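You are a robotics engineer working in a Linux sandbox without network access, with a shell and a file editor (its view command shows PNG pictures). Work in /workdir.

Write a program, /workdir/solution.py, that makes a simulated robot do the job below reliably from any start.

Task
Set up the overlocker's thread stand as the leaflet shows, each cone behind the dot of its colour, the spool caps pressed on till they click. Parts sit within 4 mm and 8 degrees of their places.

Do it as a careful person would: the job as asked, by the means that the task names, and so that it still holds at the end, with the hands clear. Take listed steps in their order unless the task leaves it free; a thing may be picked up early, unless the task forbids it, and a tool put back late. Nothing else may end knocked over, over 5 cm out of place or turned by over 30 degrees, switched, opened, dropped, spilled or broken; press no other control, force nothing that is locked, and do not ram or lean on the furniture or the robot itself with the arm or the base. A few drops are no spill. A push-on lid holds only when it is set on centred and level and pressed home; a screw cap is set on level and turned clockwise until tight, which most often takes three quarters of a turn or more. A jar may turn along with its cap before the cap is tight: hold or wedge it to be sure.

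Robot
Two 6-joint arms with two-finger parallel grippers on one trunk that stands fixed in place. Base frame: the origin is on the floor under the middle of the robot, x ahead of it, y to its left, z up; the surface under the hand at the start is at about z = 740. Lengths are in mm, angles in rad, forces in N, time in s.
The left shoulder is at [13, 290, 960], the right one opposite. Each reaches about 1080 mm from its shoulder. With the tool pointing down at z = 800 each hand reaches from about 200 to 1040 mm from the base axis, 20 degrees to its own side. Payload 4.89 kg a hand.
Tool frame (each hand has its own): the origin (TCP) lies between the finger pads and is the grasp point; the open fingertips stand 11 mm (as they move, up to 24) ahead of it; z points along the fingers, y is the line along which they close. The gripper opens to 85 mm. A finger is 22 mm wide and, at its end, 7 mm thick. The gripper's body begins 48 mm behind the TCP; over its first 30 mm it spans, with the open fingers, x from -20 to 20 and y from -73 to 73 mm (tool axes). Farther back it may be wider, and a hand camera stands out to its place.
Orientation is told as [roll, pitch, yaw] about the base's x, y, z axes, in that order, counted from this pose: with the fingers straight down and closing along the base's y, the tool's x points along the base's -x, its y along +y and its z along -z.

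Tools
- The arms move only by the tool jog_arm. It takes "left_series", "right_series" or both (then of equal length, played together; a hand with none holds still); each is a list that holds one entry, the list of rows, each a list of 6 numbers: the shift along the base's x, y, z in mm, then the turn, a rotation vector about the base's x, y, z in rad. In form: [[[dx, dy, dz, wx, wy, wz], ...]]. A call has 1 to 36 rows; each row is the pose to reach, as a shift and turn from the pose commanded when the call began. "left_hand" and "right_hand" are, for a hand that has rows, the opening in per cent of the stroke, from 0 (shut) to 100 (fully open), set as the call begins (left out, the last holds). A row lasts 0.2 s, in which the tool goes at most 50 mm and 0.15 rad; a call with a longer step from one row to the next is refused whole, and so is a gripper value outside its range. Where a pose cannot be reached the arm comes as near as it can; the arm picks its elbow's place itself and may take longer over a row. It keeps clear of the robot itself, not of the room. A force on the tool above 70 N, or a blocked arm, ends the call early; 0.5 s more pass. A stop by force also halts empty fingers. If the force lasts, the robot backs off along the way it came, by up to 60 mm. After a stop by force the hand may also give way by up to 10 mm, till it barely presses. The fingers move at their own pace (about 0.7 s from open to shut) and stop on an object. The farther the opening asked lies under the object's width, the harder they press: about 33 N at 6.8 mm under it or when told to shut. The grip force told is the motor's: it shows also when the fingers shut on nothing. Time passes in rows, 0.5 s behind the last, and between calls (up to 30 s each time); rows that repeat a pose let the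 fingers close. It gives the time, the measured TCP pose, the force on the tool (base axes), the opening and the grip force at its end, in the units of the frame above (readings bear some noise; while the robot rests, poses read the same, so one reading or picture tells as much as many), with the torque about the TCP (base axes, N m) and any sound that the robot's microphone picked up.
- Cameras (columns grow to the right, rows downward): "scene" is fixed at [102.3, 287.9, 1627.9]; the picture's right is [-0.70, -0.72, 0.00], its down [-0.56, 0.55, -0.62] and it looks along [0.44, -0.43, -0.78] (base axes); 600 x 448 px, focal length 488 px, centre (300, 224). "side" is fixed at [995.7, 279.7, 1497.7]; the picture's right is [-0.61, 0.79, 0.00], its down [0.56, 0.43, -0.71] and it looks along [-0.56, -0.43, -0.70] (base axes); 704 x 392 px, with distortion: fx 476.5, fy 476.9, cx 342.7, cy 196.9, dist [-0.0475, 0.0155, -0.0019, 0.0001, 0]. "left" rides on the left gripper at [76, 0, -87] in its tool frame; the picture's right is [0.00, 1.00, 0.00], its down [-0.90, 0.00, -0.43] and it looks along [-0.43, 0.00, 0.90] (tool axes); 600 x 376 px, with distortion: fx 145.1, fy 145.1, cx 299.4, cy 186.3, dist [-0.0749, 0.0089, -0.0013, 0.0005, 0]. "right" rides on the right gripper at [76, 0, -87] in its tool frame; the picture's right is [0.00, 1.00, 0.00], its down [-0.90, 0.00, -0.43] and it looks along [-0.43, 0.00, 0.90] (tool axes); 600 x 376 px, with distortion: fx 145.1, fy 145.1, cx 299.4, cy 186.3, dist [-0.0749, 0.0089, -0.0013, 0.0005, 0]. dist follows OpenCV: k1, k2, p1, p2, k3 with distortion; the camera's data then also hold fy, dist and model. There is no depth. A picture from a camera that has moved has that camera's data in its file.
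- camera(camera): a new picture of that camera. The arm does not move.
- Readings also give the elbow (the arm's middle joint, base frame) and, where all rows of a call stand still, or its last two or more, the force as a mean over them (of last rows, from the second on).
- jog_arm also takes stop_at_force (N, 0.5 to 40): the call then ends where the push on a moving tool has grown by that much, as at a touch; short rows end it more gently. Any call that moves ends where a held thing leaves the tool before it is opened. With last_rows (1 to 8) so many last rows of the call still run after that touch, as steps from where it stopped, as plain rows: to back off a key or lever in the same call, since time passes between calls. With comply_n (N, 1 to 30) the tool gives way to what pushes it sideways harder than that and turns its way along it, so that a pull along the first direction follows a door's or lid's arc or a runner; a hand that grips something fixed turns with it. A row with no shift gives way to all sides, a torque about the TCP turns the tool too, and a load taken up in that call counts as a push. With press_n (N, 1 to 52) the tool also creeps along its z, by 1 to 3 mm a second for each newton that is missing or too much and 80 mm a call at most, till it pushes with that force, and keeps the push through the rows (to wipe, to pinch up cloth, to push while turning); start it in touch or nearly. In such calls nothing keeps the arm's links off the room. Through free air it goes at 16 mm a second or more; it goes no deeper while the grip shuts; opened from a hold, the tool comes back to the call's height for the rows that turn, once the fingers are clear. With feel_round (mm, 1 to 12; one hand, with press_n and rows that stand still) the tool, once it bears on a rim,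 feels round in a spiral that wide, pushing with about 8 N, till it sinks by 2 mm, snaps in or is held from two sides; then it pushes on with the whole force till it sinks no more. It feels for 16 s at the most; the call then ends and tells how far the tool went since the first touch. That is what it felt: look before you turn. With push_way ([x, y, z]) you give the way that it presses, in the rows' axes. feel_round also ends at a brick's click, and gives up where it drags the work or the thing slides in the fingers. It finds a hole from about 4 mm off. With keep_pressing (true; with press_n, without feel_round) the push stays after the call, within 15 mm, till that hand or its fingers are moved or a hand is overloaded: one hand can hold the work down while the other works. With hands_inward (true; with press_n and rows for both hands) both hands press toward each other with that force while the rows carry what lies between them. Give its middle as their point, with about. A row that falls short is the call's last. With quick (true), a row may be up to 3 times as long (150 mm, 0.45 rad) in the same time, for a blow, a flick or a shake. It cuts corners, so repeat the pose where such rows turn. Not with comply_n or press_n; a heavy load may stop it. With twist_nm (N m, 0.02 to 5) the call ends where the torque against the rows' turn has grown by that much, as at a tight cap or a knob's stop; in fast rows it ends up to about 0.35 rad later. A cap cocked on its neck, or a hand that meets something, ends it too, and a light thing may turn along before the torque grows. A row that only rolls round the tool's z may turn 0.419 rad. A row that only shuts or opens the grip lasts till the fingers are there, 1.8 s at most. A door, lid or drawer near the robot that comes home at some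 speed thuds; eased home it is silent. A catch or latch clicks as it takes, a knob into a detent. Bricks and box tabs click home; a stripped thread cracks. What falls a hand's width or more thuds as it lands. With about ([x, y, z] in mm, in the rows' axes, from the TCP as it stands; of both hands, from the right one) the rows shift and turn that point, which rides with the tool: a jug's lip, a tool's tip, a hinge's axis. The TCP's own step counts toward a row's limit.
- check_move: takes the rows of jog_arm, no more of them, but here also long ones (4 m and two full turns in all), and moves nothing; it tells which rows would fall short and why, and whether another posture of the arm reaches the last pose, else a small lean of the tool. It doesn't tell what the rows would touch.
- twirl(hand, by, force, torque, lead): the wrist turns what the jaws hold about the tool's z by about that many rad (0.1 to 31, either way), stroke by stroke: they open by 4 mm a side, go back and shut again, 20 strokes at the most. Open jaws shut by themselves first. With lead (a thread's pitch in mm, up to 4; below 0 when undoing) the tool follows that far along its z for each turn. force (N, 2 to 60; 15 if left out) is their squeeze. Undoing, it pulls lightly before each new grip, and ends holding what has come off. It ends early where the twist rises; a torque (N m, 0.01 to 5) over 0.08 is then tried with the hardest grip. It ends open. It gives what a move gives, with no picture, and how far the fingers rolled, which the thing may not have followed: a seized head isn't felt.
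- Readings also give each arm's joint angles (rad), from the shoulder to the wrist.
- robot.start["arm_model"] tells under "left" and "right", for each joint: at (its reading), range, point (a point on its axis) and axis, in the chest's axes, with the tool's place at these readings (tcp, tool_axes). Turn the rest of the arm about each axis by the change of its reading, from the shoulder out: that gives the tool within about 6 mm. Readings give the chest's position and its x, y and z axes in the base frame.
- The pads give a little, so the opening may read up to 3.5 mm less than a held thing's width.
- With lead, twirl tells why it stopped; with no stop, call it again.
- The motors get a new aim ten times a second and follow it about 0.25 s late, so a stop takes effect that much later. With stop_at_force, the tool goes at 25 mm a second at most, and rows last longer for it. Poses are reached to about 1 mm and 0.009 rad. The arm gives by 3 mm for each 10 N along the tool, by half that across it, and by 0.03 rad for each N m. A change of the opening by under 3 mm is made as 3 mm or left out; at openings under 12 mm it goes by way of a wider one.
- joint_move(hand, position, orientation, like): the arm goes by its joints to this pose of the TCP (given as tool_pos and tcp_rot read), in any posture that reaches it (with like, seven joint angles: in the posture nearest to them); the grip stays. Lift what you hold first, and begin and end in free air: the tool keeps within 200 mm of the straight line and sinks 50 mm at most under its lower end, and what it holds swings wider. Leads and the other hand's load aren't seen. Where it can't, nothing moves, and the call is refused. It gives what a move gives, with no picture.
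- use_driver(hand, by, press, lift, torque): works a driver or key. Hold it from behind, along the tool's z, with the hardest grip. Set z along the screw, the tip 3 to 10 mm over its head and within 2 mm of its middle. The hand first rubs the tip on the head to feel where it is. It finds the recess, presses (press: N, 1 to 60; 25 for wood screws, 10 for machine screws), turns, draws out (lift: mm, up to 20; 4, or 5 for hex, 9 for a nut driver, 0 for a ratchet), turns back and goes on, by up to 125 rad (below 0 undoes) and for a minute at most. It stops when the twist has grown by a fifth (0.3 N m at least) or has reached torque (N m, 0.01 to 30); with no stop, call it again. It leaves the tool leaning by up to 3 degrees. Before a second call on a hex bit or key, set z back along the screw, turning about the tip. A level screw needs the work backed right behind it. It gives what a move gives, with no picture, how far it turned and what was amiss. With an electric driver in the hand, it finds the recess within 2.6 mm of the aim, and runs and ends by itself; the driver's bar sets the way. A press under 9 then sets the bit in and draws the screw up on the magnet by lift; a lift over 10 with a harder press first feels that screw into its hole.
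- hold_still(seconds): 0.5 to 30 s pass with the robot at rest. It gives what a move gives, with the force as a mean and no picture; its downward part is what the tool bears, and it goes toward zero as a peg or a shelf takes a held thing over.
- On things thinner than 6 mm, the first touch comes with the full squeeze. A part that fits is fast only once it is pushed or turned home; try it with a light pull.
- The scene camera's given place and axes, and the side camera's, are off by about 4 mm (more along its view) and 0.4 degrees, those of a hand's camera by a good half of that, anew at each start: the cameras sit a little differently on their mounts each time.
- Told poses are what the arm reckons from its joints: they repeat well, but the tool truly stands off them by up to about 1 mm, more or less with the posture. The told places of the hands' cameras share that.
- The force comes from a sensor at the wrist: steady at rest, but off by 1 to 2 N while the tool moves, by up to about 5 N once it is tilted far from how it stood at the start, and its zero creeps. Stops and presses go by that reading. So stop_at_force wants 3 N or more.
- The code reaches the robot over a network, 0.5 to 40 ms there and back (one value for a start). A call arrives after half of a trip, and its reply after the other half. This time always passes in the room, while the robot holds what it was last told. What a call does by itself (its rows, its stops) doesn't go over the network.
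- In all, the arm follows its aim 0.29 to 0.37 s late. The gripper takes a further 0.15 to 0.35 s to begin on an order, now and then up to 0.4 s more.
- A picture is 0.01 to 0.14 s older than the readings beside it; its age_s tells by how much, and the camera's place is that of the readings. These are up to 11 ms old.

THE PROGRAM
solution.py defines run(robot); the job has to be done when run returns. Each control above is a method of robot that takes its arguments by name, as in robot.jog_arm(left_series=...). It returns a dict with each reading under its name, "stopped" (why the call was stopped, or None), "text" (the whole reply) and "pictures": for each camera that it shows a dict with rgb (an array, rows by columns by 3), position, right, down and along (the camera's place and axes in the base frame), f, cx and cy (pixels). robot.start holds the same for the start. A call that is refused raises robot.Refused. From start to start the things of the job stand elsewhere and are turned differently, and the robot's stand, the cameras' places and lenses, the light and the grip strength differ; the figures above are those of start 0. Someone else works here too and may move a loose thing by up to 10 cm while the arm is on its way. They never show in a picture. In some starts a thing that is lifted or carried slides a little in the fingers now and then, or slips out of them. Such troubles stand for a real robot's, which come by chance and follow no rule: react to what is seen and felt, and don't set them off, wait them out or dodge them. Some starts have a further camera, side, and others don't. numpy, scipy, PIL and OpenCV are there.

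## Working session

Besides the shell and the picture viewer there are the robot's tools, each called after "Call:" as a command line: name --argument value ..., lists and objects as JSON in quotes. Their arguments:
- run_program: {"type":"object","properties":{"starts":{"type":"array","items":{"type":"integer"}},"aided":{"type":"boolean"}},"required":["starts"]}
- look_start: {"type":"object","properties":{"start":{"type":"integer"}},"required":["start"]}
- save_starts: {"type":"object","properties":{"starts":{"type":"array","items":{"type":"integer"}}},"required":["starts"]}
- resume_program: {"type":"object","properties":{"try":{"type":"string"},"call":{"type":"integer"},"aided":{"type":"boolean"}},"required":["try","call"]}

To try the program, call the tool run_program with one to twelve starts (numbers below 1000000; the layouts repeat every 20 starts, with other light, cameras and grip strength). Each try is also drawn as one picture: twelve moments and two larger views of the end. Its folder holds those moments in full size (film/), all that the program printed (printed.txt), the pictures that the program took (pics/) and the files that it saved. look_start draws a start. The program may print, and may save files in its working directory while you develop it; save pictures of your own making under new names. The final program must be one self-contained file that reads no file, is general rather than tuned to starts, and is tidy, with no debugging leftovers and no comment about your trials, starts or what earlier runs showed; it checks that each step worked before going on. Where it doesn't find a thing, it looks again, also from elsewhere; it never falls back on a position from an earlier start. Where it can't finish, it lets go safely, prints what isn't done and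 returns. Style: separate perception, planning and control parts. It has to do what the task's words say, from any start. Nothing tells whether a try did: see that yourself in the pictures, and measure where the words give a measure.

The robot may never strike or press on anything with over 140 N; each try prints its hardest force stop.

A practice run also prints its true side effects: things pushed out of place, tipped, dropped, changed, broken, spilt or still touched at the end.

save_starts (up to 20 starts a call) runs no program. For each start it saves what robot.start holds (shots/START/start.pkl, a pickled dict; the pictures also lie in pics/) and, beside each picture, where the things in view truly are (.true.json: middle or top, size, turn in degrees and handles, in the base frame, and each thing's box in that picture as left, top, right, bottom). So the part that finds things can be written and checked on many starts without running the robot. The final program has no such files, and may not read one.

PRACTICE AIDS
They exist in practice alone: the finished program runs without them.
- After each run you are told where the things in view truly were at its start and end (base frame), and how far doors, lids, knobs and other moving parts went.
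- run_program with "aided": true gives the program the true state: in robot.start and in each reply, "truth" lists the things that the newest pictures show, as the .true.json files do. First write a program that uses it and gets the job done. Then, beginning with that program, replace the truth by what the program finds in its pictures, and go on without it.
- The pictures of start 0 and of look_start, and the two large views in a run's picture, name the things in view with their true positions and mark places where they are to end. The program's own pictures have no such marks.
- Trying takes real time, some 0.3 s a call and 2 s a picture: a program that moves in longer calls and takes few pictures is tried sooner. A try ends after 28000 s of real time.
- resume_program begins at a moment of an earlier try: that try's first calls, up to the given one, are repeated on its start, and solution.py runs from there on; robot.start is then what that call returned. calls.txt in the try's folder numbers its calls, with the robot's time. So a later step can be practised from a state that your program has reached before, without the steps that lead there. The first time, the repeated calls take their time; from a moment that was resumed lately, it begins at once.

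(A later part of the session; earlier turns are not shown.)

```bash
cd /workdir && sed -n 1,330p src/f_job.py
```

```text
# ======================================================================================
# Job
# ======================================================================================

ATTEMPTS = 14       # at one step
OVER_CONES, OVER_ALL = 66, 155  # heights above the mat
TOUCH = 6           # the force that counts as a touch
# Where a part is tried, across and along the jaws, if it does not go in where it is aimed.
TAPS = ([(0, 0)],
        [(0, 0), (1.6, 0), (-1.6, 0), (0.8, 1.4), (-0.8, -1.4), (-0.8, 1.4), (0.8, -1.4)],
        [(3.2, 0), (-3.2, 0), (2.4, 1.4), (-2.4, -1.4), (2.4, -1.4), (-2.4, 1.4), (0, 2.8), (0, -2.8)],
        [(0, 0), (4.8, 0), (-4.8, 0), (4, 1.4), (-4, -1.4), (4, -1.4), (-4, 1.4), (6.4, 0), (-6.4, 0)])


@dataclass(eq=False)
class Step:
    """One part's way onto the stand."""
    shape: Shape
    seat: Pose              # on the base
    entry: float            # how far it slides in or on
    needs: object = None    # the step whose part it goes on
    done: bool = False

    def __str__(self):
        return f"{self.shape.name} at {self.seat.p[1]:+.0f} mm along the base"


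def steps_for(base, dots):
    """The leaflet's steps; each row is filled from the end that is far from its parts."""
    foot = BASE_HEIGHT - HOLE_DEPTH
    top = foot + SPINDLE.height
    layers = [([SPINDLE] * 4, foot, HOLE_DEPTH, 1), ([HOLDER] * 4, BASE_HEIGHT, top - BASE_HEIGHT, -1),
              ([CONES[dot] for dot in dots], BASE_HEIGHT + 4, top - BASE_HEIGHT - 4, 1),
              ([CAP] * 4, top - 14, 14, -1)]
    steps, below = [], [None] * 4
    for shapes, height, entry, side in layers:
        below = [Step(shape, Pose((SPINDLE_X, y, height)), entry, needs)
                 for shape, y, needs in zip(shapes, SLOTS, below)]
        steps += sorted(below, key=lambda step: side * (base.pose * step.seat).p[1])
    mast = Step(MAST, Pose((MAST_X, 0, foot)), HOLE_DEPTH)
    return [*steps, mast, Step(GUIDE, Pose((MAST_X, 0, foot + MAST.height - 16)), 16, mast)]


class Job:
    def __init__(self, robot):
        self.left, self.right = Arm(robot, "left"), Arm(robot, "right")
        self.arm = None     # the one at work; the other is parked
        self.scene = None
        self.steps = []
        self.lost_at = None  # where a part went missing that has not been found again

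    # ---- Getting about ----

    def over_all(self):
        """The height above the mat that clears whatever may stand there, seen or not."""
        return OVER_ALL + BASE_HEIGHT * all(thing.shape is not MAST for thing in self.scene.things())

    def travel(self, pose, opening=None, floor=None):
        """Goes to the pose; the empty hand passes over the floor's height, a load only over what is there."""
        arm, scene = self.arm, self.scene
        floor = self.over_all() if floor is None else floor
        if arm.load:
            floor = 0 if len(scene.loose) + len(scene.fitted) + 1 >= len(self.steps) else OVER_CONES
        terrain = Terrain(scene, scene.things(), scene.level + floor)
        arm.move(arm.workspace.route(arm.pose, pose, arm.body(opening), terrain, bool(arm.load)), opening)

    def look_at(self, point, distance, yaw=None, tilt=0, opening=None, aside=0, floor=None):
        arm, scene = self.arm, self.scene
        floor = floor or self.over_all()
        yaw = -arm.side * np.pi / 2 if yaw is None else yaw
        hanging = max(0, arm.load.skin()[:, 2].max() - 20) if arm.load else 0
        terrain = Terrain(scene, scene.things(), scene.level + floor + hanging)
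        poses = arm.workspace.viewpoints(np.array(point), distance * Z - aside * X, yaw, tilt, terrain,
                                         round(opening or arm.gap))
        pose = next((pose for pose in poses[:8] if arm.reaches(pose)), None)
        if pose is None:
            raise OutOfReach("no viewpoint is in reach")
        self.travel(pose, opening)
        return arm.look()

    def park(self):
        if self.arm:
            x, y, z = self.scene.home
            self.travel(Pose((np.clip(x - 50, 420, 550), y + 430 * self.arm.side, z + 300), DOWN))
            self.arm = None

    def use(self, arm):
        if arm is not self.arm:
            self.park()
            self.arm = arm

    def arms_for(self, point):
        """Both arms, the better suited first."""
        aside = point[1] - self.scene.base.pose.p[1]
        if self.arm and (np.linalg.norm((point - self.arm.pose.p)[:2]) < 120 or (abs(aside) < 60 and point[0] > 380)):
            left_first = self.arm is self.left
        else:
            left_first = aside > -60 if point[0] > 380 else point[1] > 0
        return (self.left, self.right) if left_first else (self.right, self.left)

    # ---- Getting to know the table ----

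    def look_for_base(self):
        for x, y in ((520, 0), (740, 0), (380, 0), (620, 200), (620, -200)):
            views = []
            for arm in (self.left, self.right) if y >= 0 else (self.right, self.left):
                lookout = Pose((x, y + 280 * arm.side, TABLE_LEVEL + 320), DOWN)
                arm.move([arm.pose.at_height(lookout.p[2]), lookout], 85)
                views.append(arm.look())
            found = [base for view in views if (base := find_base(view, (x + 40, y), (320, 400)))]
            if found:
                return max(found, key=lambda base: base.score)
        raise Mishap("the base was not found")

    def survey(self, arm):
        """Pictures of that arm's side of the table."""
        self.use(arm)
        x, y, z = self.scene.home
        return [self.look_at((x + ahead, y + aside * arm.side, z), 300, 0, opening=85)
                for ahead, aside in ((-120, 340), (20, 280), (-110, 120))]

    def calibrate_camera(self, arm):
        """Finds how the camera really sits, from views of the base from several sides."""
        self.use(arm)
        across = -arm.side * np.pi / 2
        for _ in range(3):
            top = self.scene.base.pose.apply(BASE_HEIGHT * Z)
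            floor = OVER_CONES if self.scene.rack else OVER_ALL
            views = [self.look_at(top, distance, yaw, tilt, floor=floor) for distance, yaw, tilt in (
                (270, -across, 0), (240, 0, 0.5), (240, across, 0.5), (190, across, 0))]
            base, mount = calibrate(self.scene.base, views)
            if base.score > 0.55:
                self.scene.base, arm.mount = base, mount
                return views
            self.relocate_base()
        raise Mishap(f"the {arm.name} camera could not be calibrated")

    def relocate_base(self):
        for ahead in (0, -80, 60):
            view = self.look_at(self.scene.base.pose.p + ahead * X, 300, 0)
            if self.scene.find_pushed_base([view]):
                return
        raise Mishap("the base was not found again")

    def get_to_know_table(self):
        scene = self.scene = Scene(self.look_for_base())
        self.use(self.left)
        views = {arm: self.survey(arm) for arm in (self.right, self.left)}
        if not scene.find_rack(views[self.left]):
            scene.find_rack(views[self.right])
        for arm in (self.right, self.left):
            base_views = self.calibrate_camera(arm)
            for view in views[arm]:
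                view.camera = view.told * arm.mount
        scene.level = scene.base.pose.p[2]
        scene.take_stock(views[self.right] + views[self.left])
        self.steps = steps_for(scene.base, read_dots(scene.base, base_views))

    def open_seats(self, shape):
        """The seats that a part of that shape could have fallen into."""
        def alike(other):
            return other is shape or (other in CONES.values() and shape in CONES.values())
        return [self.scene.base.pose * step.seat for step in self.steps
                if alike(step.shape) and not step.done and (not step.needs or step.needs.done)]

    def sweeps(self, near):
        """Pictures of the table round that point, then of both its sides, each with the area they show."""
        x, y, z = self.scene.home
        near = np.array([np.clip(near[0], x - 200, x + 110), near[1], z])
        first, second = self.arms_for(near)
        self.use(first)
        yield [self.look_at(near + shift, 250, 0, opening=85) for shift in (
            (20, 70 * first.side, 0), (40, -70 * first.side, 0), (-80, 0, 0))], near[:2], (170, 220)
        for arm in (first, second):
            yield self.survey(arm), (x - 20, y + 310 * arm.side), (300, 370)

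    def hunt(self, shape, near):
        """Yields matches for a part that has gone missing near the point, the likeliest first."""
        scene, doubtful = self.scene, []
        for views, middle, reach in self.sweeps(near):
            if not scene.follow_base(views):
                scene.find_pushed_base(views)
            if shape in RODS:
                scene.find_pushed_rack(views)
            found = scene.find_strays(shape, views, middle, reach, self.open_seats(shape))
            yield from (part for part in found[:2] if part.plausible)
            doubtful += [part for part in found if not part.plausible]
        yield from sorted(doubtful, key=lambda part: -part.score)[:3]

    # ---- Picking ----

    def locate(self, step):
        """A part for the step; one that has gone missing is sought first."""
        scene = self.scene
        parts = [thing for thing in scene.loose if thing.shape is step.shape]
        if parts and self.lost_at is None:
            return min(parts, key=lambda part: (len(part.setbacks), part.pose.axis[2] > 0.8,
                                                -part.distance(scene.base)))
        near = scene.base.pose.p if self.lost_at is None else self.lost_at
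        self.lost_at = None
        for match in self.hunt(step.shape, near):
            part = self.examine(match)
            if part:
                scene.loose.append(foot_toward(part, near) if part.shape is MAST else part)
                return scene.loose[-1]
            scene.phantoms.append(match)
        raise NotFound(f"no {step.shape.name} was found")

    def examine(self, match):
        """Looks at a match from several sides; gives the part if it is real."""
        scene = self.scene
        scene.loose.append(match)
        try:
            for arm in self.arms_for(match.centre):
                self.use(arm)
                with contextlib.suppress(OutOfReach):
                    views = [self.look_at(match.centre, 170, yaw * arm.side, tilt, 60, floor=OVER_CONES)
                             for yaw, tilt in ((0, 0.6), (-np.pi / 2, 0.6), (-np.pi / 2, 0))]
                    part = scene.examine(match, views, self.open_seats(match.shape))
                    return part if part.plausible else None
        finally:
            scene.loose.remove(match)
        return None

    def is_seated(self, part, step):
        seat = self.scene.base.pose * step.seat
        turned = 0 if part.shape is not GUIDE else abs(wrap(part.pose.yaw - seat.yaw))
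        return (np.linalg.norm(part.pose.p - seat.p) < 3.5
                and max(turned, angle_between(part.pose.axis, Z)) < 0.1)

    def measure(self, part, views, slack):
        """Updates the part's pose from the views, unless the newest shows that it has gone."""
        others = self.scene.things(but=part)
        seen = refine(part, views[-1:], (slack, slack, 0.7, 0.02, 0.02, 0.05), others)
        if seen.score < (0.17 if part.shape in RODS else 0.25) or seen.distance(part) > 2 * slack:
            return False
        settled = self.scene.settle(seen, views, others, self.open_seats(part.shape))
        part.pose, part.score = settled.pose, settled.score
        return part.plausible

    def forget(self, part):
        """Notes that the part is not where, or not how, it was thought to be."""
        self.scene.loose.remove(part)
        self.lost_at = part.pose.p

    def close_in(self, part):
        """Measures the part from close above; gives that view."""
        rules, tall = part.shape.handling, part.shape.height * abs(part.pose.axis[2])
        view = self.look_at(part.centre, 150 + tall / 2, opening=rules.width + rules.spare,
                            aside=40 * (part.shape is MAST), floor=OVER_CONES)
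        if not self.measure(part, [view], 4):
            self.forget(part)
            raise Mishap(f"the {part.shape.name} is no longer there")
        return view

    def prepare(self, part, step=None, near=None):
        """Closes in with an arm that can take the part to the step's seat or to the mat.

        Gives the plan and the close view, or twice None.
        """
        for arm in self.arms_for(part.centre):
            self.use(arm)
            with contextlib.suppress(OutOfReach):
                view = self.close_in(part)
                part.pose = facing_down(part, self.scene.base.pose)
                planner = Planner(self.scene, arm.workspace, arm.reaches, part)
                plan = step and planner.to_seat(self.scene.base.pose * step.seat, step.entry + HOVER + 10)
                plan = plan or planner.to_mat(part.centre if near is None else near)
                if plan:
                    return plan, view
        return None, None

    def pick(self, part, plan, view):
        arm, grip = self.arm, plan.grip
        tips = (part.pose * plan.pick).apply(fingertip_depth(grip.opening) * Z)
        reach = part.skin()[:, 2].max() if part.shape is not GUIDE else part.centre[2] + 10
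        hover = max(40, reach - tips[2] + 20)
        self.travel((part.pose * plan.pick).shifted(hover * Z), grip.opening, floor=0)
        views = [view, arm.look()]
        if not self.measure(part, views, 1.5):
            raise Mishap(f"the {part.shape.name} has moved")
        target = part.pose * plan.pick
        arm.aim(target.shifted(hover * Z), tolerance=0.7)
        if arm.lower(arm.pose.p[2] - target.p[2], TOUCH):
            if arm.pose.p[2] > target.p[2] + 4:
                part.setbacks += (target,)
                raise Mishap(f"the fingers met something over the {part.shape.name}")
            arm.rise(2)
        if not self.measure(part, [*views, arm.look()], 1.5):
            raise Mishap(f"the {part.shape.name} has moved")
        before = arm.pose.inverse() * part.pose
        if not -grip.give < arm.shut() - grip.width < 2:
            part.setbacks += (target,)
            if len(part.setbacks) > 1:
                self.forget(part)
                self.scene.phantoms.append(part)
            raise Mishap(f"the jaws shut to {arm.gap:.0f} mm on the {part.shape.name}")
        self.scene.loose.remove(part)
        arm.load, arm.width = Thing(part.shape, squared(before, plan.pick.inverse())), arm.gap
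        arm.rise(self.way_out(part), step=12)

    def way_out(self, part):
        """How far straight up the part must go to be free of whatever it stands in or on."""
        terrain = Terrain(self.scene, self.scene.things(), self.scene.level)
        return max(0, terrain.depth(part.bulk(), 2)) + 15

    # ---- Placing ----

    def hover_over(self, step, plan, picked):
        """Carries the load over its seat and measures both; gives the part's pose when seated."""
        arm, scene, confirmed = self.arm, self.scene, False
        for _ in range(4):
            spin = plan.place * plan.pick.inverse()
            tool = scene.base.pose * step.seat * spin * arm.load.pose.inverse()
            self.travel(tool.shifted((step.entry + HOVER) * Z))
            view = arm.look()
            if abs(arm.gap - arm.width) > 1.5:
                arm.load.pose = arm.pose.inverse() * arm.held().pose.shifted(-HOVER * Z)
                raise Mishap(f"the {step.shape.name} has shifted in the fingers")
            seen = measure_load(view, Thing(step.shape, arm.pose * picked), scene.things())
            arm.load.pose = arm.pose.inverse() * seen.pose
            if scene.follow_base([view], seen) or confirmed:
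                return scene.base.pose * step.seat * spin
            before = scene.base.centre
            self.relocate_base()
            confirmed = np.linalg.norm(scene.base.centre - before) < 2
        raise Mishap("the base does not stay put")
```

```bash
cd /workdir && sed -n 330,700p src/f_job.py
```

```text
    def insert(self, step, plan):
        """Lowers the load into its seat, feeling round for it if need be."""
        arm, picked = self.arm, self.arm.load.pose
        for taps in TAPS:
            seated = self.hover_over(step, plan, picked)
            tool = seated * arm.load.pose.inverse()
            along = unit(tool.R[:, 1] * [1, 1, 0])
            for a, b in taps:
                offset = a * np.cross(along, Z) + b * along
                arm.aim(tool.shifted(offset + (step.entry + 10) * Z), arm.load.pose.p)
                if self.slide_home(step, seated.p[2]):
                    return
                arm.rise(max(5, seated.p[2] + step.entry + 10 - arm.held().pose.p[2]))
        raise Mishap(f"the {step.shape.name} does not go into its seat")

    def slide_home(self, step, level):
        """Lowers the load, and presses a cap; tells whether it went in or on."""
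        arm = self.arm

        def short():
            return arm.held().pose.p[2] - level

        arm.lower(short() + 10, TOUCH)
        if short() > step.entry - 7:
            return False
        if step.shape is CAP:
            for force in (25, 35):
                if not arm.snapped:
                    arm.lower(force * 0.7, force, step=1)
            return arm.snapped
        if short() > 4:
            arm.lower(short() + 6, 2 * TOUCH, step=3)
        return True

    def let_go(self, opening, top):
        """Opens the jaws and lifts them over that height."""
        arm = self.arm
        arm.open(opening)
        arm.rise(max(20, top + 45 - arm.pose.p[2]))

    def set_down(self, hold, spot, opening):
        arm = self.arm
        tool = spot * hold
        sag = max(0, spot.apply(arm.load.shape.skin)[:, 2].min() - tool.apply(arm.load.skin())[:, 2].min())
        self.travel(tool.shifted((25 + sag) * Z))
        arm.lower(35 + sag, TOUCH / 2, step=3)
        part = arm.held()
        self.scene.loose.append(part)
        self.let_go(opening, part.skin()[:, 2].max())

    def check_seated(self, step):
        """Whether the part shows in its seat, from where the hand is or from another side."""
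        scene = self.scene
        for yaw in (None, 0):
            seat = scene.base.pose * step.seat
            view = self.arm.look() if yaw is None else self.look_at(seat.p + 60 * Z, 200, yaw, floor=OVER_CONES)
            part = refine(Thing(step.shape, seat), [view], (1, 1, 1.5, 0.01, 0.01, 0.02), scene.things())
            if part.score > PLAUSIBLE and self.is_seated(part, step):
                return True
        return False

    # ---- The steps ----

    def make_room(self, part):
        """Takes away the nearest loose neighbour of a part that cannot be gripped; a twin may go first."""
        part.setbacks += (None,)
        others = [thing for thing in self.scene.loose if thing is not part]
        if any(other.shape is part.shape and not other.setbacks for other in others):
            return
        for other in sorted(others, key=part.gap_to):
            if part.gap_to(other) < 90 and not (other.shape in RODS and other.pose.axis[2] > 0.95):
                away = part.centre + 200 * unit((other.centre - part.centre) * [1, 1, 0])
                plan, view = self.prepare(other, near=away)
                if plan:
                    self.pick(other, plan, view)
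                    self.set_down(plan.place, plan.spot, plan.grip.opening)
                    return
        self.forget(part)
        raise Mishap(f"no grip suits the {part.shape.name}")

    def attempt(self, step):
        """Takes a part to its seat, or at least a stage toward that; tells whether it is seated."""
        scene = self.scene
        part = self.locate(step)
        if self.is_seated(part, step) and step.shape is not CAP:
            scene.loose.remove(part)
            return True
        plan, view = self.prepare(part, step)
        if plan is None:
            self.make_room(part)
            return False
        arm = self.arm
        self.pick(part, plan, view)
        if plan.spot:
            self.set_down(plan.place, plan.spot, plan.grip.opening)
            return False
        arm.snapped = False
        try:
            self.insert(step, plan)
        except Dropped:
            if not (arm.snapped and step.shape is CAP):
                raise
        except Mishap:
            self.put_aside(plan)
            raise
        seat = scene.base.pose * step.seat
        self.let_go(plan.grip.opening, seat.p[2] + max(step.shape.height, step.entry))
        if arm.snapped if step.shape is CAP else self.check_seated(step):
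            return True
        self.lost_at = seat.p
        raise Mishap(f"the {step.shape.name} does not show in its seat")

    def put_aside(self, plan):
        arm, rules = self.arm, self.arm.load.shape.handling
        arm.rise(self.way_out(arm.held()))
        planner = Planner(self.scene, arm.workspace, arm.reaches, arm.held())
        landing = planner.landing(plan.grip, (rules.rights or rules.rests)[0], arm.pose.p)
        if landing:
            self.set_down(*landing, plan.grip.opening)

    def free_hand(self):
        """Lowers what the hand still holds till it touches, lets go and lifts the hand."""
        arm = self.arm
        if arm is None:
            return
        if arm.load:
            arm.lower(170, TOUCH)
        arm.open(min(85, arm.gap + 22) if arm.gap > 5 else 45)
        arm.rise(max(10, self.scene.level + 150 - arm.pose.p[2]))

    def carry_out(self, step):
        self.lost_at, vain_hunts = None, 0
        for _ in range(ATTEMPTS):
            try:
                if self.attempt(step):
                    step.done = True
                    self.scene.fitted.append((step.shape, step.seat))
                    return
            except Mishap as mishap:
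                print(f"{step}: {mishap}")
                if isinstance(mishap, Dropped) or (self.arm and self.arm.load):
                    self.lost_at = self.arm.pose.p
                with contextlib.suppress(Mishap):
                    self.free_hand()
                vain_hunts += isinstance(mishap, NotFound)
                if vain_hunts == 3:
                    return

    def run(self):
        try:
            self.get_to_know_table()
        except Mishap as mishap:
            print(f"Not done: the whole stand, because {mishap}")
            return
        for step in self.steps:
            if step.needs is None or step.needs.done:
                self.carry_out(step)
        with contextlib.suppress(Mishap):
            self.park()
        for step in self.steps:
            if not step.done:
                print(f"Not done: {step}")


def facing_down(part, base):
    """The part's pose, spun so that its x points downward or, if it is round and upright, as the base's."""
    axis = part.pose.axis
    if not part.shape.round and (part.shape is GUIDE or axis[2] > 0.9):
        return part.pose
    wish = base.R[:, 0] if abs(axis[2]) > 0.995 else -Z
    x = unit(wish - (wish @ axis) * axis)
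    return Pose(part.pose.p, np.c_[x, np.cross(axis, x), axis])


def foot_toward(rod, point):
    """A fallen rod with two like ends, taken to have toppled away from the point."""
    top = rod.pose.apply(rod.shape.height * Z)
    nearer = np.linalg.norm((top - point)[:2]) < np.linalg.norm((rod.pose.p - point)[:2])
    return end_for_end(rod) if rod.pose.axis[2] < -0.5 or (rod.pose.axis[2] < 0.5 and nearer) else rod


def squared(measured, planned):
    """A part's pose in the tool frame once the pads have centred and aligned it."""
    pads = 12 * Z
    error = measured * planned.inverse()
    pitch = turn(Pose().turn_to(error) * Y)
    return Pose((error.apply(pads) - pitch @ pads) * [1, 0, 1], pitch) * planned


def run(robot):
    Job(robot).run()
```

```bash
cd /workdir && cat src/a_geometry.py
```

```text
"""Sets up an overlocker's thread stand with a two-armed robot.

The order is the leaflet's: spindles, cone holders, cones, spool caps, mast, thread guide.
Lengths are in mm, angles in rad, forces in N.

  Geometry    poses and the shapes of the parts and of the hand
  Perception  finds the shapes in the hand cameras' pictures and measures their poses
  Planning    chooses grips and paths
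  Control     moves the arms, by sight and by touch
  Job         the steps of the leaflet, their checks and the ways out of mishaps
"""
import collections
import contextlib
import copy
import functools
import itertools
import re
from dataclasses import dataclass

import cv2
import numpy as np
from scipy.ndimage import maximum_filter1d
from scipy.spatial import cKDTree
from scipy.spatial.transform import Rotation

# ======================================================================================
# Geometry
# ======================================================================================

X, Y, Z = np.eye(3)


def unit(v):
    return v / np.maximum(np.linalg.norm(v, axis=-1, keepdims=True), 1e-9)


def turn(vector):
    return Rotation.from_rotvec(vector).as_matrix()


def turn_between(a, b):
    """The shortest turn that takes the direction a to the direction b."""
    axis = np.cross(a, b)
    if np.linalg.norm(axis) < 1e-6:
        axis = np.cross(a, X if abs(a[0]) < 0.9 else Y)
    return turn(unit(axis) * angle_between(a, b))


def angle_between(a, b):
    return float(np.arccos(np.clip(a @ b, -1, 1)))


def wrap(angle):
    return (angle + np.pi) % (2 * np.pi) - np.pi


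class Pose:
    """A position p and a rotation matrix R."""

    def __init__(self, p=(0, 0, 0), R=np.eye(3)):
        self.p = np.array(p, float)
        self.R = np.array(R, float)

    def __mul__(self, other):
        return Pose(self.apply(other.p), self.R @ other.R)

    def apply(self, points):
        return np.asarray(points) @ self.R.T + self.p

    def local(self, points):
        return (np.asarray(points) - self.p) @ self.R

    def inverse(self):
        return Pose(-self.p @ self.R, self.R.T)

    def shifted(self, shift):
        return Pose(self.p + shift, self.R)

    def at_height(self, z):
        return Pose([self.p[0], self.p[1], z], self.R)

    def turn_to(self, other):
        return Rotation.from_matrix(other.R @ self.R.T).as_rotvec()

    def toward(self, other, share):
        return Pose(self.p + share * (other.p - self.p), turn(share * self.turn_to(other)) @ self.R)

    @property
    def axis(self):
        return self.R[:, 2]

    @property
    def yaw(self):
        return float(np.arctan2(self.R[1, 0], self.R[0, 0]))


def line(a, b, step):
    """Evenly spread points between a and b, and the direction at each."""
    a, b = np.asarray(a, float), np.asarray(b, float)
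    count = max(1, round(np.linalg.norm(b - a) / step))
    shares = (np.arange(count) + 0.5) / count
    return a + shares[:, None] * (b - a), np.tile(unit(b - a), (count, 1))


def ring(radius, height, count):
    """Evenly spread points on a circle round the z axis, and the direction at each."""
    angles = np.arange(count) * 2 * np.pi / count
    cos, sin = np.cos(angles), np.sin(angles)
    return (np.c_[radius * cos, radius * sin, np.full(count, height)],
            np.c_[-sin, cos, np.zeros(count)])


def stacked(pieces):
    """Joins a list of equally built tuples of arrays into one such tuple."""
    return tuple(np.concatenate(column) for column in zip(*pieces))


class Lathe:
    """A solid turned round the z axis.

    The profile runs outward along the bottom, up the outside and back in, as rows of
    (radius, height, whether that corner shows as an edge, material up to the next corner).
    """
    CELL = 0.2

    def __init__(self, profile):
        corners = np.array([row[:2] for row in profile], float)
        self.faces = [(a, b, unit(np.array([b[1] - a[1], a[0] - b[0]])), row[3])
                      for a, b, row in zip(corners, np.roll(corners, -1, 0), profile)]
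        self.rings = stacked([self._ring(row, self.faces[i - 1], self.faces[i]) for i, row in enumerate(profile)])
        radius, height = corners.max(0)
        self.low, self.high = np.array([-radius, -radius, 0]), np.array([radius, radius, height])
        section = np.zeros((int(height / self.CELL) + 12, int(radius / self.CELL) + 12), np.uint8)
        cv2.fillPoly(section, [np.round(corners / self.CELL + [0, 5]).astype(np.int32)], 1)
        self.section = cv2.erode(section, np.ones((5, 5), np.uint8)) > 0

    @staticmethod
    def _ring(corner, *faces):
        """A corner's points, their directions, its sharpness and the normals of the faces that meet there."""
        radius, height, sharp, _ = corner
        points, ways = ring(radius, height, int(12 + 1.5 * radius))
        normals = [out * np.cross(ways, Z) + up * Z for _, _, (out, up), _ in faces]
        return points, ways, np.full(len(points), sharp), np.stack(normals, 1)

    def contains(self, points):
        rows, columns = self.section.shape
        column = (np.hypot(points[..., 0], points[..., 1]) / self.CELL + 0.5).astype(int)
        row = (points[..., 2] / self.CELL + 5.5).astype(int)
        return self.section[np.clip(row, 0, rows - 1), np.minimum(column, columns - 1)]

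    def edges(self, eye):
        points, ways, sharp, normals = self.rings
        facing = (normals * (eye - points)[:, None]).sum(2) > 0
        shows = sharp | ((facing[:, 0] != facing[:, 1]) & (np.hypot(points[:, 0], points[:, 1]) > 6))
        found = [(points[shows], ways[shows])]
        distance, bearing = np.hypot(eye[0], eye[1]), np.arctan2(eye[1], eye[0])
        for (r0, h0), (r1, h1), (out, up), _ in self.faces:
            if out < 0.3 or abs(h1 - h0) < 4:
                continue
            cos = (out * r0 - up * (eye[2] - h0)) / (out * distance + 1e-9)
            if abs(cos) < 1:
                for angle in bearing + np.arccos(cos) * np.array([-1, 1]):
                    way = np.array([np.cos(angle), np.sin(angle), 0])
                    found.append(line(r0 * way + h0 * Z, r1 * way + h1 * Z, 3))
        return stacked(found)

    def patches(self):
        for a, b, (out, up), material in self.faces:
            if material:
                for radius, height in line(a, b, 12)[0]:
                    points = ring(radius, height, 10)[0]
                    normals = out * unit(points * [1, 1, 0]) + up * Z
                    yield points, normals, np.full(len(points), material)


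class Block:
    """A box along the axes."""

    def __init__(self, low, high, material=None, step=7):
        self.low, self.high = np.minimum(low, high) * 1.0, np.maximum(low, high) * 1.0
        self.material = material
        self.corners = np.array(list(itertools.product(*zip(self.low, self.high))))
        self.creases = stacked([line(a, b, min(step, np.linalg.norm(b - a) / 2))
                                for a, b in itertools.combinations(self.corners, 2)
                                if np.count_nonzero(a != b) == 1])

    def contains(self, points, margin=-0.3):
        return np.all((points > self.low - margin) & (points < self.high + margin), axis=-1)

    def edges(self, eye):
        return self.creases

    def patches(self):
        if not self.material:
            return
        for axis, side in itertools.product(range(3), (-1, 1)):
            ticks = [line([a], [b], 25)[0][:, 0] for a, b in zip(self.low, self.high)]
            ticks[axis] = [self.high[axis] if side > 0 else self.low[axis]]
            points = np.array(list(itertools.product(*ticks)))
            yield (points, np.tile(side * np.eye(3)[axis], (len(points), 1)),
                   np.full(len(points), self.material))


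class Wire(Block):
    """A box that takes up room but is too thin to show."""

    def edges(self, eye):
        return np.zeros((0, 3)), np.zeros((0, 3))


class Mark:
    """A round or square outline without bulk that faces up: a dot, a hole's mouth, an eye."""

    def __init__(self, middle, radius, material=None, square=False):
        self.low = self.high = np.array(middle, float)
        self.material = material
        if square:
            corners = radius * np.array([X + Y, Y - X, -X - Y, X - Y])
            points, ways = stacked([line(a, b, 3) for a, b in zip(corners, np.roll(corners, 1, 0))])
        else:
            points, ways = ring(radius, 0, 12)
        self.creases = points + middle, ways

    def contains(self, points):
        return np.zeros(points.shape[:-1], bool)

    def edges(self, eye):
        return self.creases

    def patches(self):
        if self.material:
            points = self.low + 0.7 * (self.creases[0][::2] - self.low)
            yield points, np.tile(Z, (len(points), 1)), np.full(len(points), self.material)


class Shape:
    """The form of a thing. Its origin is the middle of its foot as it stands upright."""

    def __init__(self, name, solids, handling=None, step=3.0):
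        self.name, self.solids, self.handling = name, solids, handling
        self.round = isinstance(solids[0], Lathe)
        self.low = np.min([solid.low for solid in solids], axis=0)
        self.high = np.max([solid.high for solid in solids], axis=0)
        self.height = self.high[2]
        self.middle = self.height / 2 * Z
        patches = [patch for solid in solids for patch in solid.patches()]
        self.patches = stacked(patches) if patches else None
        self.skin = self._skin(step)
        self.bulk = np.concatenate([self.skin * [share, share, 1] for share in
                                    ((1, 0.65, 0.3) if self.round and self.high[0] > 10 else (1,))])
        self.radius = np.linalg.norm(self.skin - self.middle, axis=1).max()

    def contains(self, points):
        inside = np.zeros(points.shape[:-1], bool)
        near = np.all((points > self.low) & (points < self.high), axis=-1)
        inside[near] = np.any([solid.contains(points[near]) for solid in self.solids], axis=0)
        return inside

    def encloses(self, points):
        """Which points lie within the shape's box or, of a round one, its cylinder."""
        inside = np.all((points > self.low - 1) & (points < self.high + 1), axis=-1)
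        if self.round:
            inside &= np.hypot(points[:, 0], points[:, 1]) < self.high[0] + 1
        return inside

    def edges(self, eye):
        """Points on the edges and outlines that an eye there may see, with their directions."""
        return stacked([solid.edges(eye) for solid in self.solids])

    def _skin(self, step):
        """Points spread over the surface."""
        points = []
        for solid in self.solids:
            if isinstance(solid, Lathe):
                for a, b, _, _ in solid.faces:
                    points += [ring(r, h, int(2 * r) + 1)[0] for r, h in [a, *line(a, b, step)[0]]]
            elif isinstance(solid, Block):
                ticks = [np.linspace(a, b, int((b - a) / step) + 2)
                         for a, b in zip(solid.low, solid.high)]
                grid = np.stack(np.meshgrid(*ticks), -1).reshape(-1, 3)
                points.append(grid[~solid.contains(grid)])
            else:
                points.append(solid.creases[0])
        return np.concatenate(points)


@dataclass(frozen=True)
class Handling:
    """How a part is held, and how it behaves when it is let go."""
    lowest: float           # from above, the fingers come down to this height over its foot
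    width: float            # what lies between the pads then
    waist: float            # from the side or from below it is held at this height
    girth: float            # what lies between the pads then
    spare: float            # the jaws open this much wider
    rests: tuple = ()       # the angles from upright at which it can lie
    rights: tuple = ()      # the angles from which it settles upright on the table
    symmetry: int = 24      # so many spins about its axis leave it the same
    sides: tuple = (0,)     # the different ways in which the jaws may close across it


COLOURS = ("blue", "red", "green", "yellow")
SLOTS = (-96, -32, 32, 96)  # the places along the base's y; the dots lie toward its -x
SPINDLE_X, DOT_X, MAST_X = -8, -42, 36
BASE_HEIGHT, HOLE_DEPTH, MAT_THICKNESS = 24, 18, 9
RACK_HOLES = (-90, -45, 0, 45, 90)


def cone_shape(colour):
    return Shape(colour + " cone", [Lathe([
        (19, 0, True, "pale"), (22.6, 0, True, None), (22.6, 3, True, None), (18.5, 3, False, None),
        (19.9, 5, True, None), (20.5, 8, False, colour), (19, 56, False, colour),
        (14.6, 61, True, None), (15, 66, True, "pale"), (11.5, 66, True, None)])],
        Handling(34, 39.5, 33, 40.5, 22, rests=(1.64, np.pi), rights=(0, 0.2)))


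BASE = Shape("base", [
    Block((-52, -135, 0), (52, 135, BASE_HEIGHT), "white"), Mark((MAST_X, 0, BASE_HEIGHT), 5.3, square=True),
    *[Mark((SPINDLE_X, y, BASE_HEIGHT), 5.4) for y in SLOTS],
    *[Mark((DOT_X, y, BASE_HEIGHT), 6.5, "coloured") for y in SLOTS]])
MAT = Shape("mat", [Block((-160, -400, 0), (160, 400, MAT_THICKNESS), "brown")], step=20)
RACK = Shape("rack", [Block((-18, -108, 0), (18, 108, 16), "metal"),
                      *[Mark((0, y, 16), 5.5) for y in RACK_HOLES]])
SPINDLE = Shape("spindle", [Lathe([     # the shaft's flanks mirror what it lies on, so it looks slim
    (0, 0, False, None), (5, 0, False, None), (4.2, 0.1, True, "steel"), (4.2, 83.9, False, None),
    (5, 84, True, "dark"), (5, 96, True, "dark"), (0, 96, False, None)])],
    Handling(57, 10, 48, 10, 17, rests=(np.pi / 2,)))
HOLDER = Shape("cone holder", [Lathe([
    (5.3, 0, True, "grey"), (22, 0, True, None), (22, 4, True, "grey"), (10.8, 4, True, "grey"),
    (10.8, 17, False, "grey"), (8.5, 26, True, None), (5.3, 26, True, None)])],
    Handling(7, 21.6, 2, 44, 22, rests=(2.12, np.pi), rights=(0, 0.3, 0.6)))
CONES = {colour: cone_shape(colour) for colour in COLOURS}
CAP = Shape("spool cap", [Lathe([
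    (5.2, 0, False, "dark"), (7, 0, False, "dark"), (13.5, 8, False, None), (16, 8.3, False, None),
    (16, 9.3, True, "dark"), (9.5, 9.3, True, "dark"), (9.2, 22, True, "dark"), (0, 22, False, None),
    (0, 14, False, None), (5.2, 14, False, None)])],
    Handling(11.5, 20, 8.5, 32, 22, rests=(0.77, 2.03, np.pi), rights=(0, 0.35)))
MAST = Shape("mast", [Block((-5, -5, 0), (5, 5, 150), "steel", step=4)],
             Handling(112, 10, 75, 10, 17, rests=(np.pi / 2,), symmetry=4))
RODS = (SPINDLE, MAST)
GUIDE = Shape("thread guide", [
    Block((-11, -11, 0), (11, 11, 20), "white", step=4), Block((-6, -104, 0), (6, 104, 12), "white"),
    *[Wire((-38, y - 1, 3), (-6, y + 1, 5)) for y in SLOTS],
    *[Mark((SPINDLE_X - MAST_X, y, 4), 5.5, "coloured") for y in SLOTS]],
    Handling(3, 22, 10, 22, 24, rights=(0,), symmetry=1, sides=(-np.pi / 2, np.pi / 2)))

DOWN = np.diag([-1.0, 1.0, -1.0])   # the tool's axes: fingers down, closing along the base's y
CAMERA = np.array([76.0, 0, -87])   # in the tool frame


def fingertip_depth(gap):
    """How far the fingertips stand ahead of the TCP; they swing on links 57 mm long."""
    return 24 - 57 + np.sqrt(57 ** 2 - (gap / 2 - 5.4) ** 2)


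def hand_blocks(gap):
    """The fingers, their links and the palm, in the tool frame."""
    tip, half = fingertip_depth(gap), gap / 2
    blocks = [((-20, -40, -50), (20, 40, -85))]
    for side in (-1, 1):
        blocks += [((-11, side * half, tip), (11, side * (half + 7.5), tip - 8)),
                   ((-11, side * half, tip - 7), (11, side * (half + 14), tip - 40)),
                   ((-20, side * (half - 1), tip - 38), (20, side * (half + 20), -80)),
                   ((-14, side * (half + 10), tip - 40), (14, side * (half + 36), tip - 60)),
                   ((-20, side * 20, -48), (20, side * (0.3 * gap + 55), -85))]
    return [Block(low, high) for low, high in blocks]


@functools.lru_cache(maxsize=None)
def hand_skin(gap):
    """Points all over the hand, its camera and its wrist, in the tool frame."""
    behind = [Block((-42, -42, -76), (42, 42, -170)), Block((52, -23, -74), (106, 23, -122)),
              Block((-58, -58, -170), (58, 58, -290))]
    return np.r_[Shape("fingers", hand_blocks(gap), step=7).skin, Shape("wrist", behind, step=12).skin]


def resting(shape, angle, yaw, level):
    """The shape tipped over by the angle and lying on that level, its middle over the origin."""
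    rotation = turn(yaw * Z) @ turn(angle * Y)
    return Pose(np.r_[-(rotation @ shape.middle)[:2], level - (shape.skin @ rotation[2]).min()], rotation)
```

```bash
cd /workdir && cat src/b_view.py
```

```text
# ======================================================================================
# Perception
# ======================================================================================

# A tint is (log(red / green), log(blue / green)) once the picture's white is 1.
# Colours: the direction of the tint, how far it may differ, and the least length of the tint.
HUES = {"blue": (1.8, 0.7, 0.11), "red": (0.0, 0.31, 0.17), "green": (-2.25, 0.65, 0.1),
        "yellow": (-1.22, 0.34, 0.17)}
# Other materials: the ranges of the brightness and of the tint.
MATERIALS = {
    "brown": ((0.15, 0.8), (0.11, 0.27), (-0.22, -0.04)),
    "dark": ((0.0, 0.49), (-0.1, 0.1), (-0.1, 0.1)),
    "grey": ((0.2, 0.85), (-0.14, 0.05), (-0.01, 0.14)),
    "metal": ((0.2, 2.0), (-0.1, 0.11), (-0.1, 0.1)),
    "pale": ((0.3, 2.0), (-0.15, 0.18), (-0.22, 0.15)),
    "white": ((0.5, 2.0), (-0.08, 0.1), (-0.1, 0.08)),
}


@dataclass(eq=False)
class Thing:
    shape: Shape
    pose: Pose
    score: float = 0.0
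    setbacks: tuple = ()    # for each failure to pick it up, the tool's pose then, if any

    @property
    def centre(self):
        return self.pose.apply(self.shape.middle)

    @property
    def plausible(self):
        return self.score > (0.26 if self.shape in RODS else 0.35)

    def skin(self):
        return self.pose.apply(self.shape.skin)

    def bulk(self):
        """Points on the thing and in its hollow."""
        return self.pose.apply(self.shape.bulk)

    def laid(self, angle, level):
        """The thing put on that level at that angle from upright; an upright rod keeps its top's place."""
        axis = self.pose.axis
        if angle:
            pose = resting(self.shape, angle, np.arctan2(axis[1], axis[0]), level).shifted(self.centre * [1, 1, 0])
            return Thing(self.shape, pose)
        top = self.pose.apply(self.shape.height * Z if self.shape in RODS else self.shape.middle)
        return Thing(self.shape, Pose([*top[:2], level], turn_between(axis, Z) @ self.pose.R))

    def distance(self, other):
        return float(np.linalg.norm(self.centre - other.centre))

    def gap_to(self, other):
        """How near the two come, seen from above."""
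        return float(cKDTree(self.skin()[:, :2]).query(other.skin()[::5, :2])[0].min())

    def overlaps(self, other):
        """Whether a good part of one lies within the other, which two real things cannot do."""
        if self.distance(other) > self.shape.radius + other.shape.radius:
            return False
        share = 0.25 if self.shape is other.shape else 0.5
        return any(a.shape.encloses(a.pose.local(b.pose.apply(b.shape.skin[::7]))).mean() > share
                   for a, b in ((self, other), (other, self)))


def white_of(rgb):
    """The colour of white things: the less reddish half of the picture's bright pixels."""
    pixels = rgb[::4, ::4].reshape(-1, 3) + 1
    pixels = pixels[pixels.max(1) <= max(250, np.percentile(pixels.max(1), 50))]
    pixels = pixels[pixels.sum(1) >= np.percentile(pixels.sum(1), 65)]
    warmth = pixels[:, 0] / pixels[:, 2]
    return np.median(pixels[warmth <= np.median(warmth)], axis=0)


def sample(image, pixels):
    """The image's values at an array of (column, row) places; zero outside of it."""
    flat = pixels.reshape(-1, 2).astype(np.float32)
    padded = np.pad(flat, ((0, 1000 - len(flat) % 1000), (0, 0))).reshape(-1, 1000, 2)
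    values = cv2.remap(image, padded, None, cv2.INTER_LINEAR)
    return values.reshape(-1, *image.shape[2:])[:len(flat)].reshape(pixels.shape[:-1] + image.shape[2:])


class View:
    """One picture of a hand camera, with the camera's pose and the hand that is in the way."""

    def __init__(self, picture, tool, gap, mount=Pose()):
        axes = np.array([picture["right"], picture["down"], picture["along"]], float).T
        self.told = Pose(picture["position"], Rotation.from_matrix(axes).as_matrix())
        self.camera = self.told * mount
        self.tool, self.hand = tool, hand_blocks(gap)
        self.focal = np.float32([picture["f"], picture.get("fy", picture["f"])])
        self.middle = np.float32([picture["cx"], picture["cy"]])
        self.distortion = [float(k) for k in picture.get("dist", np.zeros(5))]
        rgb = np.asarray(picture["rgb"], np.float32)
        balanced = rgb / white_of(rgb)
        self.image = np.where(rgb > 249, balanced.max(2, keepdims=True), balanced)  # burnt out is not tinted
        self._prepare_edges()
        self._prepare_materials()
        self._prepare_clear_area()

    def _prepare_edges(self):
        """Maps the colour gradient, and its doubled direction faded out where it is weak."""
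        smooth = cv2.GaussianBlur(self.image, (0, 0), 0.6)
        dx = cv2.Scharr(smooth, cv2.CV_32F, 1, 0) / 32
        dy = cv2.Scharr(smooth, cv2.CV_32F, 0, 1) / 32
        self.gradient = dx, dy
        self.level = smooth.mean(2) + 0.1
        xx, yy, xy = ((a * b).sum(2) / self.level ** 2 for a, b in ((dx, dx), (dy, dy), (dx, dy)))
        self.noise = 0.03 + float(np.median(np.sqrt(xx + yy)))
        self.direction = np.dstack([xx - yy, 2 * xy]) / (xx + yy + self.noise ** 2)[..., None]
        self.weight = np.ones_like(self.level)

    def _prepare_materials(self):
        smooth = cv2.GaussianBlur(self.image, (0, 0), 0.8)
        logs = np.log(smooth + 0.03)
        self.tint = logs[..., ::2] - logs[..., 1:2]
        features = np.dstack([smooth.mean(2), self.tint])
        self.maps = {name: cv2.inRange(features, *np.transpose(ranges)) / np.float32(255)
                     for name, ranges in MATERIALS.items()}
        hue, strength = np.arctan2(self.tint[..., 1], self.tint[..., 0]), np.linalg.norm(self.tint, axis=2)
        for colour, (usual, leeway, least) in HUES.items():
            self.maps[colour] = np.float32((np.abs(hue - usual) < leeway) & (strength > least))
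        self.maps["coloured"] = sum(self.maps[colour] for colour in COLOURS).clip(0, 1)
        self.maps["steel"] = np.maximum(self.maps["metal"], 0.7 * self.maps["brown"])   # it mirrors the mat
        self.maps["edge"] = np.linalg.norm(self.direction, axis=2) ** 2

    def _prepare_clear_area(self):
        self.clear = np.zeros(self.level.shape, np.float32)
        self.clear[3:-3, 3:-3] = 1
        self.framed = self.clear.copy()
        for block in self.hand:
            pixels = self.project(self.tool.apply(np.r_[block.corners, block.creases[0]]))
            cv2.fillConvexPoly(self.clear, cv2.convexHull(pixels.round().astype(np.int32)), 0)
        self.clear = cv2.erode(self.clear, np.ones((5, 5), np.uint8))

    def without(self, things):
        """The same view with the edges of those things rubbed out."""
        kept = np.ones(self.level.shape, np.float32)
        for thing in things:
            points, normals = self.outline(thing, [other for other in things if other is not thing])
            pixels, along = self.project(points), 3 * normals[:, ::-1] * [-1, 1]
            cv2.polylines(kept, np.stack([pixels - along, pixels + along], 1).round().astype(np.int32), False, 0, 2)
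        view = copy.copy(self)
        view.direction, view.weight = self.direction * kept[..., None], 0.4 + 0.6 * kept
        view.maps = {**self.maps, "edge": self.maps["edge"] * kept}
        return view

    def project(self, points):
        inside = self.camera.local(points).astype(np.float32)
        depth = np.maximum(inside[..., 2], 1)
        x, y = inside[..., 0] / depth, inside[..., 1] / depth
        k1, k2, p1, p2, k3 = self.distortion
        r2 = np.minimum(x * x + y * y, 9)
        radial = 1 + r2 * (k1 + r2 * (k2 + r2 * k3))
        return np.stack([x * radial + 2 * p1 * x * y + p2 * (r2 + 2 * x * x),
                         y * radial + 2 * p2 * x * y + p1 * (r2 + 2 * y * y)],
                        -1) * self.focal + self.middle

    def sees(self, points, things):
        """Which points are in the picture and hidden neither by the hand nor by the things."""
        pixels = self.project(points)
        seen = sample(self.framed, pixels) > 0.99
        rays = self.camera.p - points
        lengths = np.linalg.norm(rays, axis=1, keepdims=True)
        rays = rays / lengths
        beside_hand = sample(self.clear, pixels) > 0.99
        beyond_hand = self.tool.local(points)[:, 2] > 30
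        seen &= beside_hand | ~beyond_hand
        steps = np.r_[1:30:1.5, 30:210:3.0]
        trails = points[:, None] + np.minimum(steps, lengths - 30)[..., None] * rays[:, None]
        for thing in things:
            offsets = thing.centre - points
            along = np.maximum(np.einsum("ij,ij->i", offsets, rays), 0)
            test = seen & (np.einsum("ij,ij->i", offsets, offsets) - along ** 2 < thing.shape.radius ** 2)
            if test.any():
                seen[test] = ~thing.shape.contains(thing.pose.local(trails[test])).any(1)
        test = seen & ~beside_hand
        for block in self.hand if test.any() else ():
            seen[test] &= ~block.contains(self.tool.local(trails[test]), margin=1.0).any(1)
        return seen

    def outline(self, thing, others):
        """The thing's visible edge points, and the edges' normals there in the picture."""
        points, ways = thing.shape.edges(thing.pose.local(self.camera.p))
        points, ways = thing.pose.apply(points), ways @ thing.pose.R.T
        seen = self.sees(points, [thing, *others])
        points, ways = points[seen], ways[seen]
        along = unit(self.project(points + ways) - self.project(points - ways))
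        return points, along[:, ::-1] * [-1, 1]

    def faces(self, thing, others):
        """Points on the thing's visible faces, and their materials."""
        points, normals, materials = thing.shape.patches
        points, normals = thing.pose.apply(points), normals @ thing.pose.R.T
        seen = (unit(self.camera.p - points) * normals).sum(1) > 0.25
        seen[seen] = self.sees(points[seen], [thing, *others])
        return points[seen], materials[seen]

    def match(self, points, normals, reach):
        """How far along each normal the picture's edge lies, in pixels, and how distinct it is."""
        offsets = np.arange(-reach - 0.25, reach + 0.3, 0.25)
        pixels = self.project(points)[:, None] + offsets[:, None] * normals[:, None]
        across = sum(sample(d, pixels) * normals[:, None, i, None] for i, d in enumerate(self.gradient))
        strength = np.linalg.norm(across, axis=2)
        strength = cv2.GaussianBlur(strength, (5, 1), 1.5) / sample(self.level, pixels).mean(1)[:, None]
        before, here, after = strength[:, :-2], strength[:, 1:-1], strength[:, 2:]
        merit = (here >= before) * (here > after) * np.sqrt(here) * np.exp(-(offsets[1:-1] / reach) ** 2)
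        best = np.arange(len(points)), merit.argmax(1)
        bend = np.minimum(before[best] - 2 * here[best] + after[best], -1e-9)
        found = offsets[1:-1][best[1]] + 0.25 * np.clip((before - after)[best] / (2 * bend), -1, 1)
        return found, (merit[best] > 0) * here[best] ** 2 / (here[best] ** 2 + (2 * self.noise) ** 2)

    def slopes(self, points, normals):
        """How many pixels along its normal each point moves per mm along the base's axes."""
        moves = self.project(points[:, None] + np.eye(3)) - self.project(points[:, None] - np.eye(3))
        return (moves * normals[:, None]).sum(2) / 2


def rate(thing, views, others=(), shifts=np.zeros((1, 3))):
    """How well the pictures show the thing, from 0 to 1, for each of some small shifts of it."""
    edges, weight, colours = [], 1e-9, {}
    for view in views:
        points, normals = view.outline(thing, others)
        doubled = np.c_[normals[:, 0] ** 2 - normals[:, 1] ** 2, 2 * normals.prod(1)]
        pixels = view.project(shifts[:, None] + points)
        edges.append((sample(view.direction, pixels) * doubled).sum(2))
        weight += sample(view.weight, pixels).clip(0.4).sum(1)
        points, materials = view.faces(thing, others)
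        for name in set(materials):
            pixels = view.project(shifts[:, None] + points[materials == name])
            colours.setdefault(name, []).append(sample(view.maps[name], pixels))
    edges = np.hstack(edges)
    if edges.shape[1] < 15 or not colours:
        return np.zeros(len(shifts))
    shares = [(np.hstack(hits).sum(1) + 0.5) / (np.hstack(hits).shape[1] + 1) for hits in colours.values()]
    return edges.sum(1).clip(0) / weight * np.prod(shares, axis=0) ** (0.5 / len(shares))


def robust_step(slopes, misses, weights, state, spread):
    """The least-squares change of the state that edge misses ask for, outliers set aside.

    The state is the deviation from what was expected, the spread that expectation's sigma.
    """
    step, scale = np.zeros(len(state)), 2.0
    for _ in range(5):
        trust = weights / (1 + ((misses - slopes @ step) / scale) ** 2) ** 2
        stiffness = slopes.T @ (trust[:, None] * slopes) + np.diag(spread ** -2.0)
        step = np.linalg.solve(stiffness, slopes.T @ (trust * misses) - state / spread ** 2)
        scale = max(0.7, 0.6 * scale)
    return step


def nudged(pose, change, pivot, axes):
    """The pose shifted and turned about the pivot by six numbers that count along the axes."""
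    rotation = turn(axes @ change[3:])
    return Pose(pivot + rotation @ (pose.p - pivot) + axes @ change[:3], rotation @ pose.R)


def lever_slopes(slopes, points, pivot, axes):
    return np.c_[slopes @ axes, np.cross(points - pivot, slopes) @ axes]


def refine(thing, views, spread, others=(), axes=np.eye(3), pivot=None, reaches=(4, 3, 2, 1.5, 1.5)):
    """The thing with its edges laid on the pictures' edges.

    The spread tells how freely it may shift along the axes and turn about them.
    """
    pivot = thing.centre if pivot is None else pivot
    state, fitted = np.zeros(6), thing
    for reach in reaches:
        rows = []
        for view in views:
            points, normals = view.outline(fitted, others)
            if len(points):
                slopes = lever_slopes(view.slopes(points, normals), points, pivot + axes @ state[:3], axes)
                rows.append((slopes, *view.match(points, normals, reach)))
        if not rows:
            break
        state += robust_step(*stacked(rows), state, np.array(spread, float))
        fitted = Thing(thing.shape, nudged(thing.pose, state, pivot, axes))
    return Thing(thing.shape, fitted.pose, float(rate(fitted, views, others)[0]))


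def calibrate(base, views):
    """Fits the base and the camera's mount to views from several sides; gives both."""
    spread = np.array([10, 10, 10, 0.004, 0.004, 0.1, 2, 2, 2, 0.004, 0.004, 0.004])
    state, fitted, mount = np.zeros(12), base, Pose()
    for reach in (5, 4, 3, 2, 1.5, 1.5, 1.5):
        rows = []
        for view in views:
            view.camera = view.told * mount
            points, normals = view.outline(fitted, ())
            slopes = view.slopes(points, normals)
            rows.append((np.c_[lever_slopes(slopes, points, fitted.centre, np.eye(3)),
                               -lever_slopes(slopes, points, view.camera.p, view.camera.R)],
                         *view.match(points, normals, reach)))
        state += robust_step(*stacked(rows), state, spread)
        fitted = Thing(base.shape, nudged(base.pose, state[:6], base.centre, np.eye(3)))
        mount = Pose(state[6:9], turn(state[9:]))
    fitted.score = min(float(rate(fitted, [view])[0]) for view in views)
    return fitted, mount


def probes_of(shape, stance):
    """Points of the shape that show from above in that stance, by the map they should show on."""
    eye = stance.local(stance.apply(shape.middle) + [20, 30, 500])
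    points, normals, materials = shape.patches
    upper = normals @ stance.R[2] > 0.3
    groups = {name: points[upper & (materials == name)] for name in set(materials[upper])}
    groups["edge"] = shape.edges(eye)[0]
    probes = {}
    for name, points in groups.items():
        trails = points[:, None] + np.arange(1, 40, 2.0)[:, None] * unit(eye - points)[:, None]
        points = points[~shape.contains(trails).any(1)]
        if len(points):
            probes[name] = stance.apply(points[::1 + len(points) // 30])
    return probes


def likely_poses(shape, views, stances, middle, reach, step, count):
    """A quick sweep over a grid for the poses that colours and edges suggest, a few at each place."""
    border = int(2 * shape.radius / step) + 2
    columns, rows = (np.broadcast_to(reach, 2) / step).astype(int)
    xs = middle[0] + step * np.arange(-columns - border, columns + border + 1)
    ys = middle[1] + step * np.arange(-rows - border, rows + border + 1)

    @functools.lru_cache(maxsize=None)
    def layer(name, height):
        points = np.stack(np.meshgrid(xs, ys, [height], indexing="ij"), -1)[:, :, 0]
        shown = sum(sample(np.dstack([view.maps[name] * view.clear, view.clear]), view.project(points))
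                    for view in views)
        return (shown[..., 0] + 0.03) / (shown[..., 1] + 0.1)

    found = []
    for stance in stances:
        promise = 1.0
        for name, points in probes_of(shape, stance).items():
            cells = np.round(points / step).astype(int) + [border, border, 0]
            promise = promise * sum(layer(name, k * step)[i:i + 2 * columns + 1, j:j + 2 * rows + 1]
                                    for i, j, k in cells) / len(cells)
        peaks = np.argwhere(promise >= cv2.dilate(promise, np.ones((7, 7))))
        for i, j in peaks[np.argsort(-promise[tuple(peaks.T)])[:count]]:
            found.append((promise[i, j], stance.shifted([xs[i + border], ys[j + border], 0])))
    poses, taken = [], collections.Counter()
    for _, pose in sorted(found, key=lambda entry: -entry[0]):
        place = (*pose.apply(shape.middle)[:2] // 40, round(2 * pose.axis[2]))
        taken[place] += 1
        if taken[place] <= 7:
            poses.append(pose)
            if len(poses) == count:
                break
    return poses


def search(shape, views, stances, middle, reach, others=(), step=3.0, count=100):
    """Rough matches of the shape in any of the stances within reach of the middle, best first."""
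    shifts = np.array(list(itertools.product(*[step * np.arange(-2, 2.1, 2 / 3)] * 2, [0])))
    found = []
    for pose in likely_poses(shape, views, stances, middle, reach, step, count):
        thing = Thing(shape, pose)
        if not any(thing.overlaps(other) for other in others):
            scores = rate(thing, views, others, shifts)
            found.append(Thing(shape, pose.shifted(shifts[scores.argmax()]), scores.max()))
    return sorted(found, key=lambda thing: -thing.score)
```

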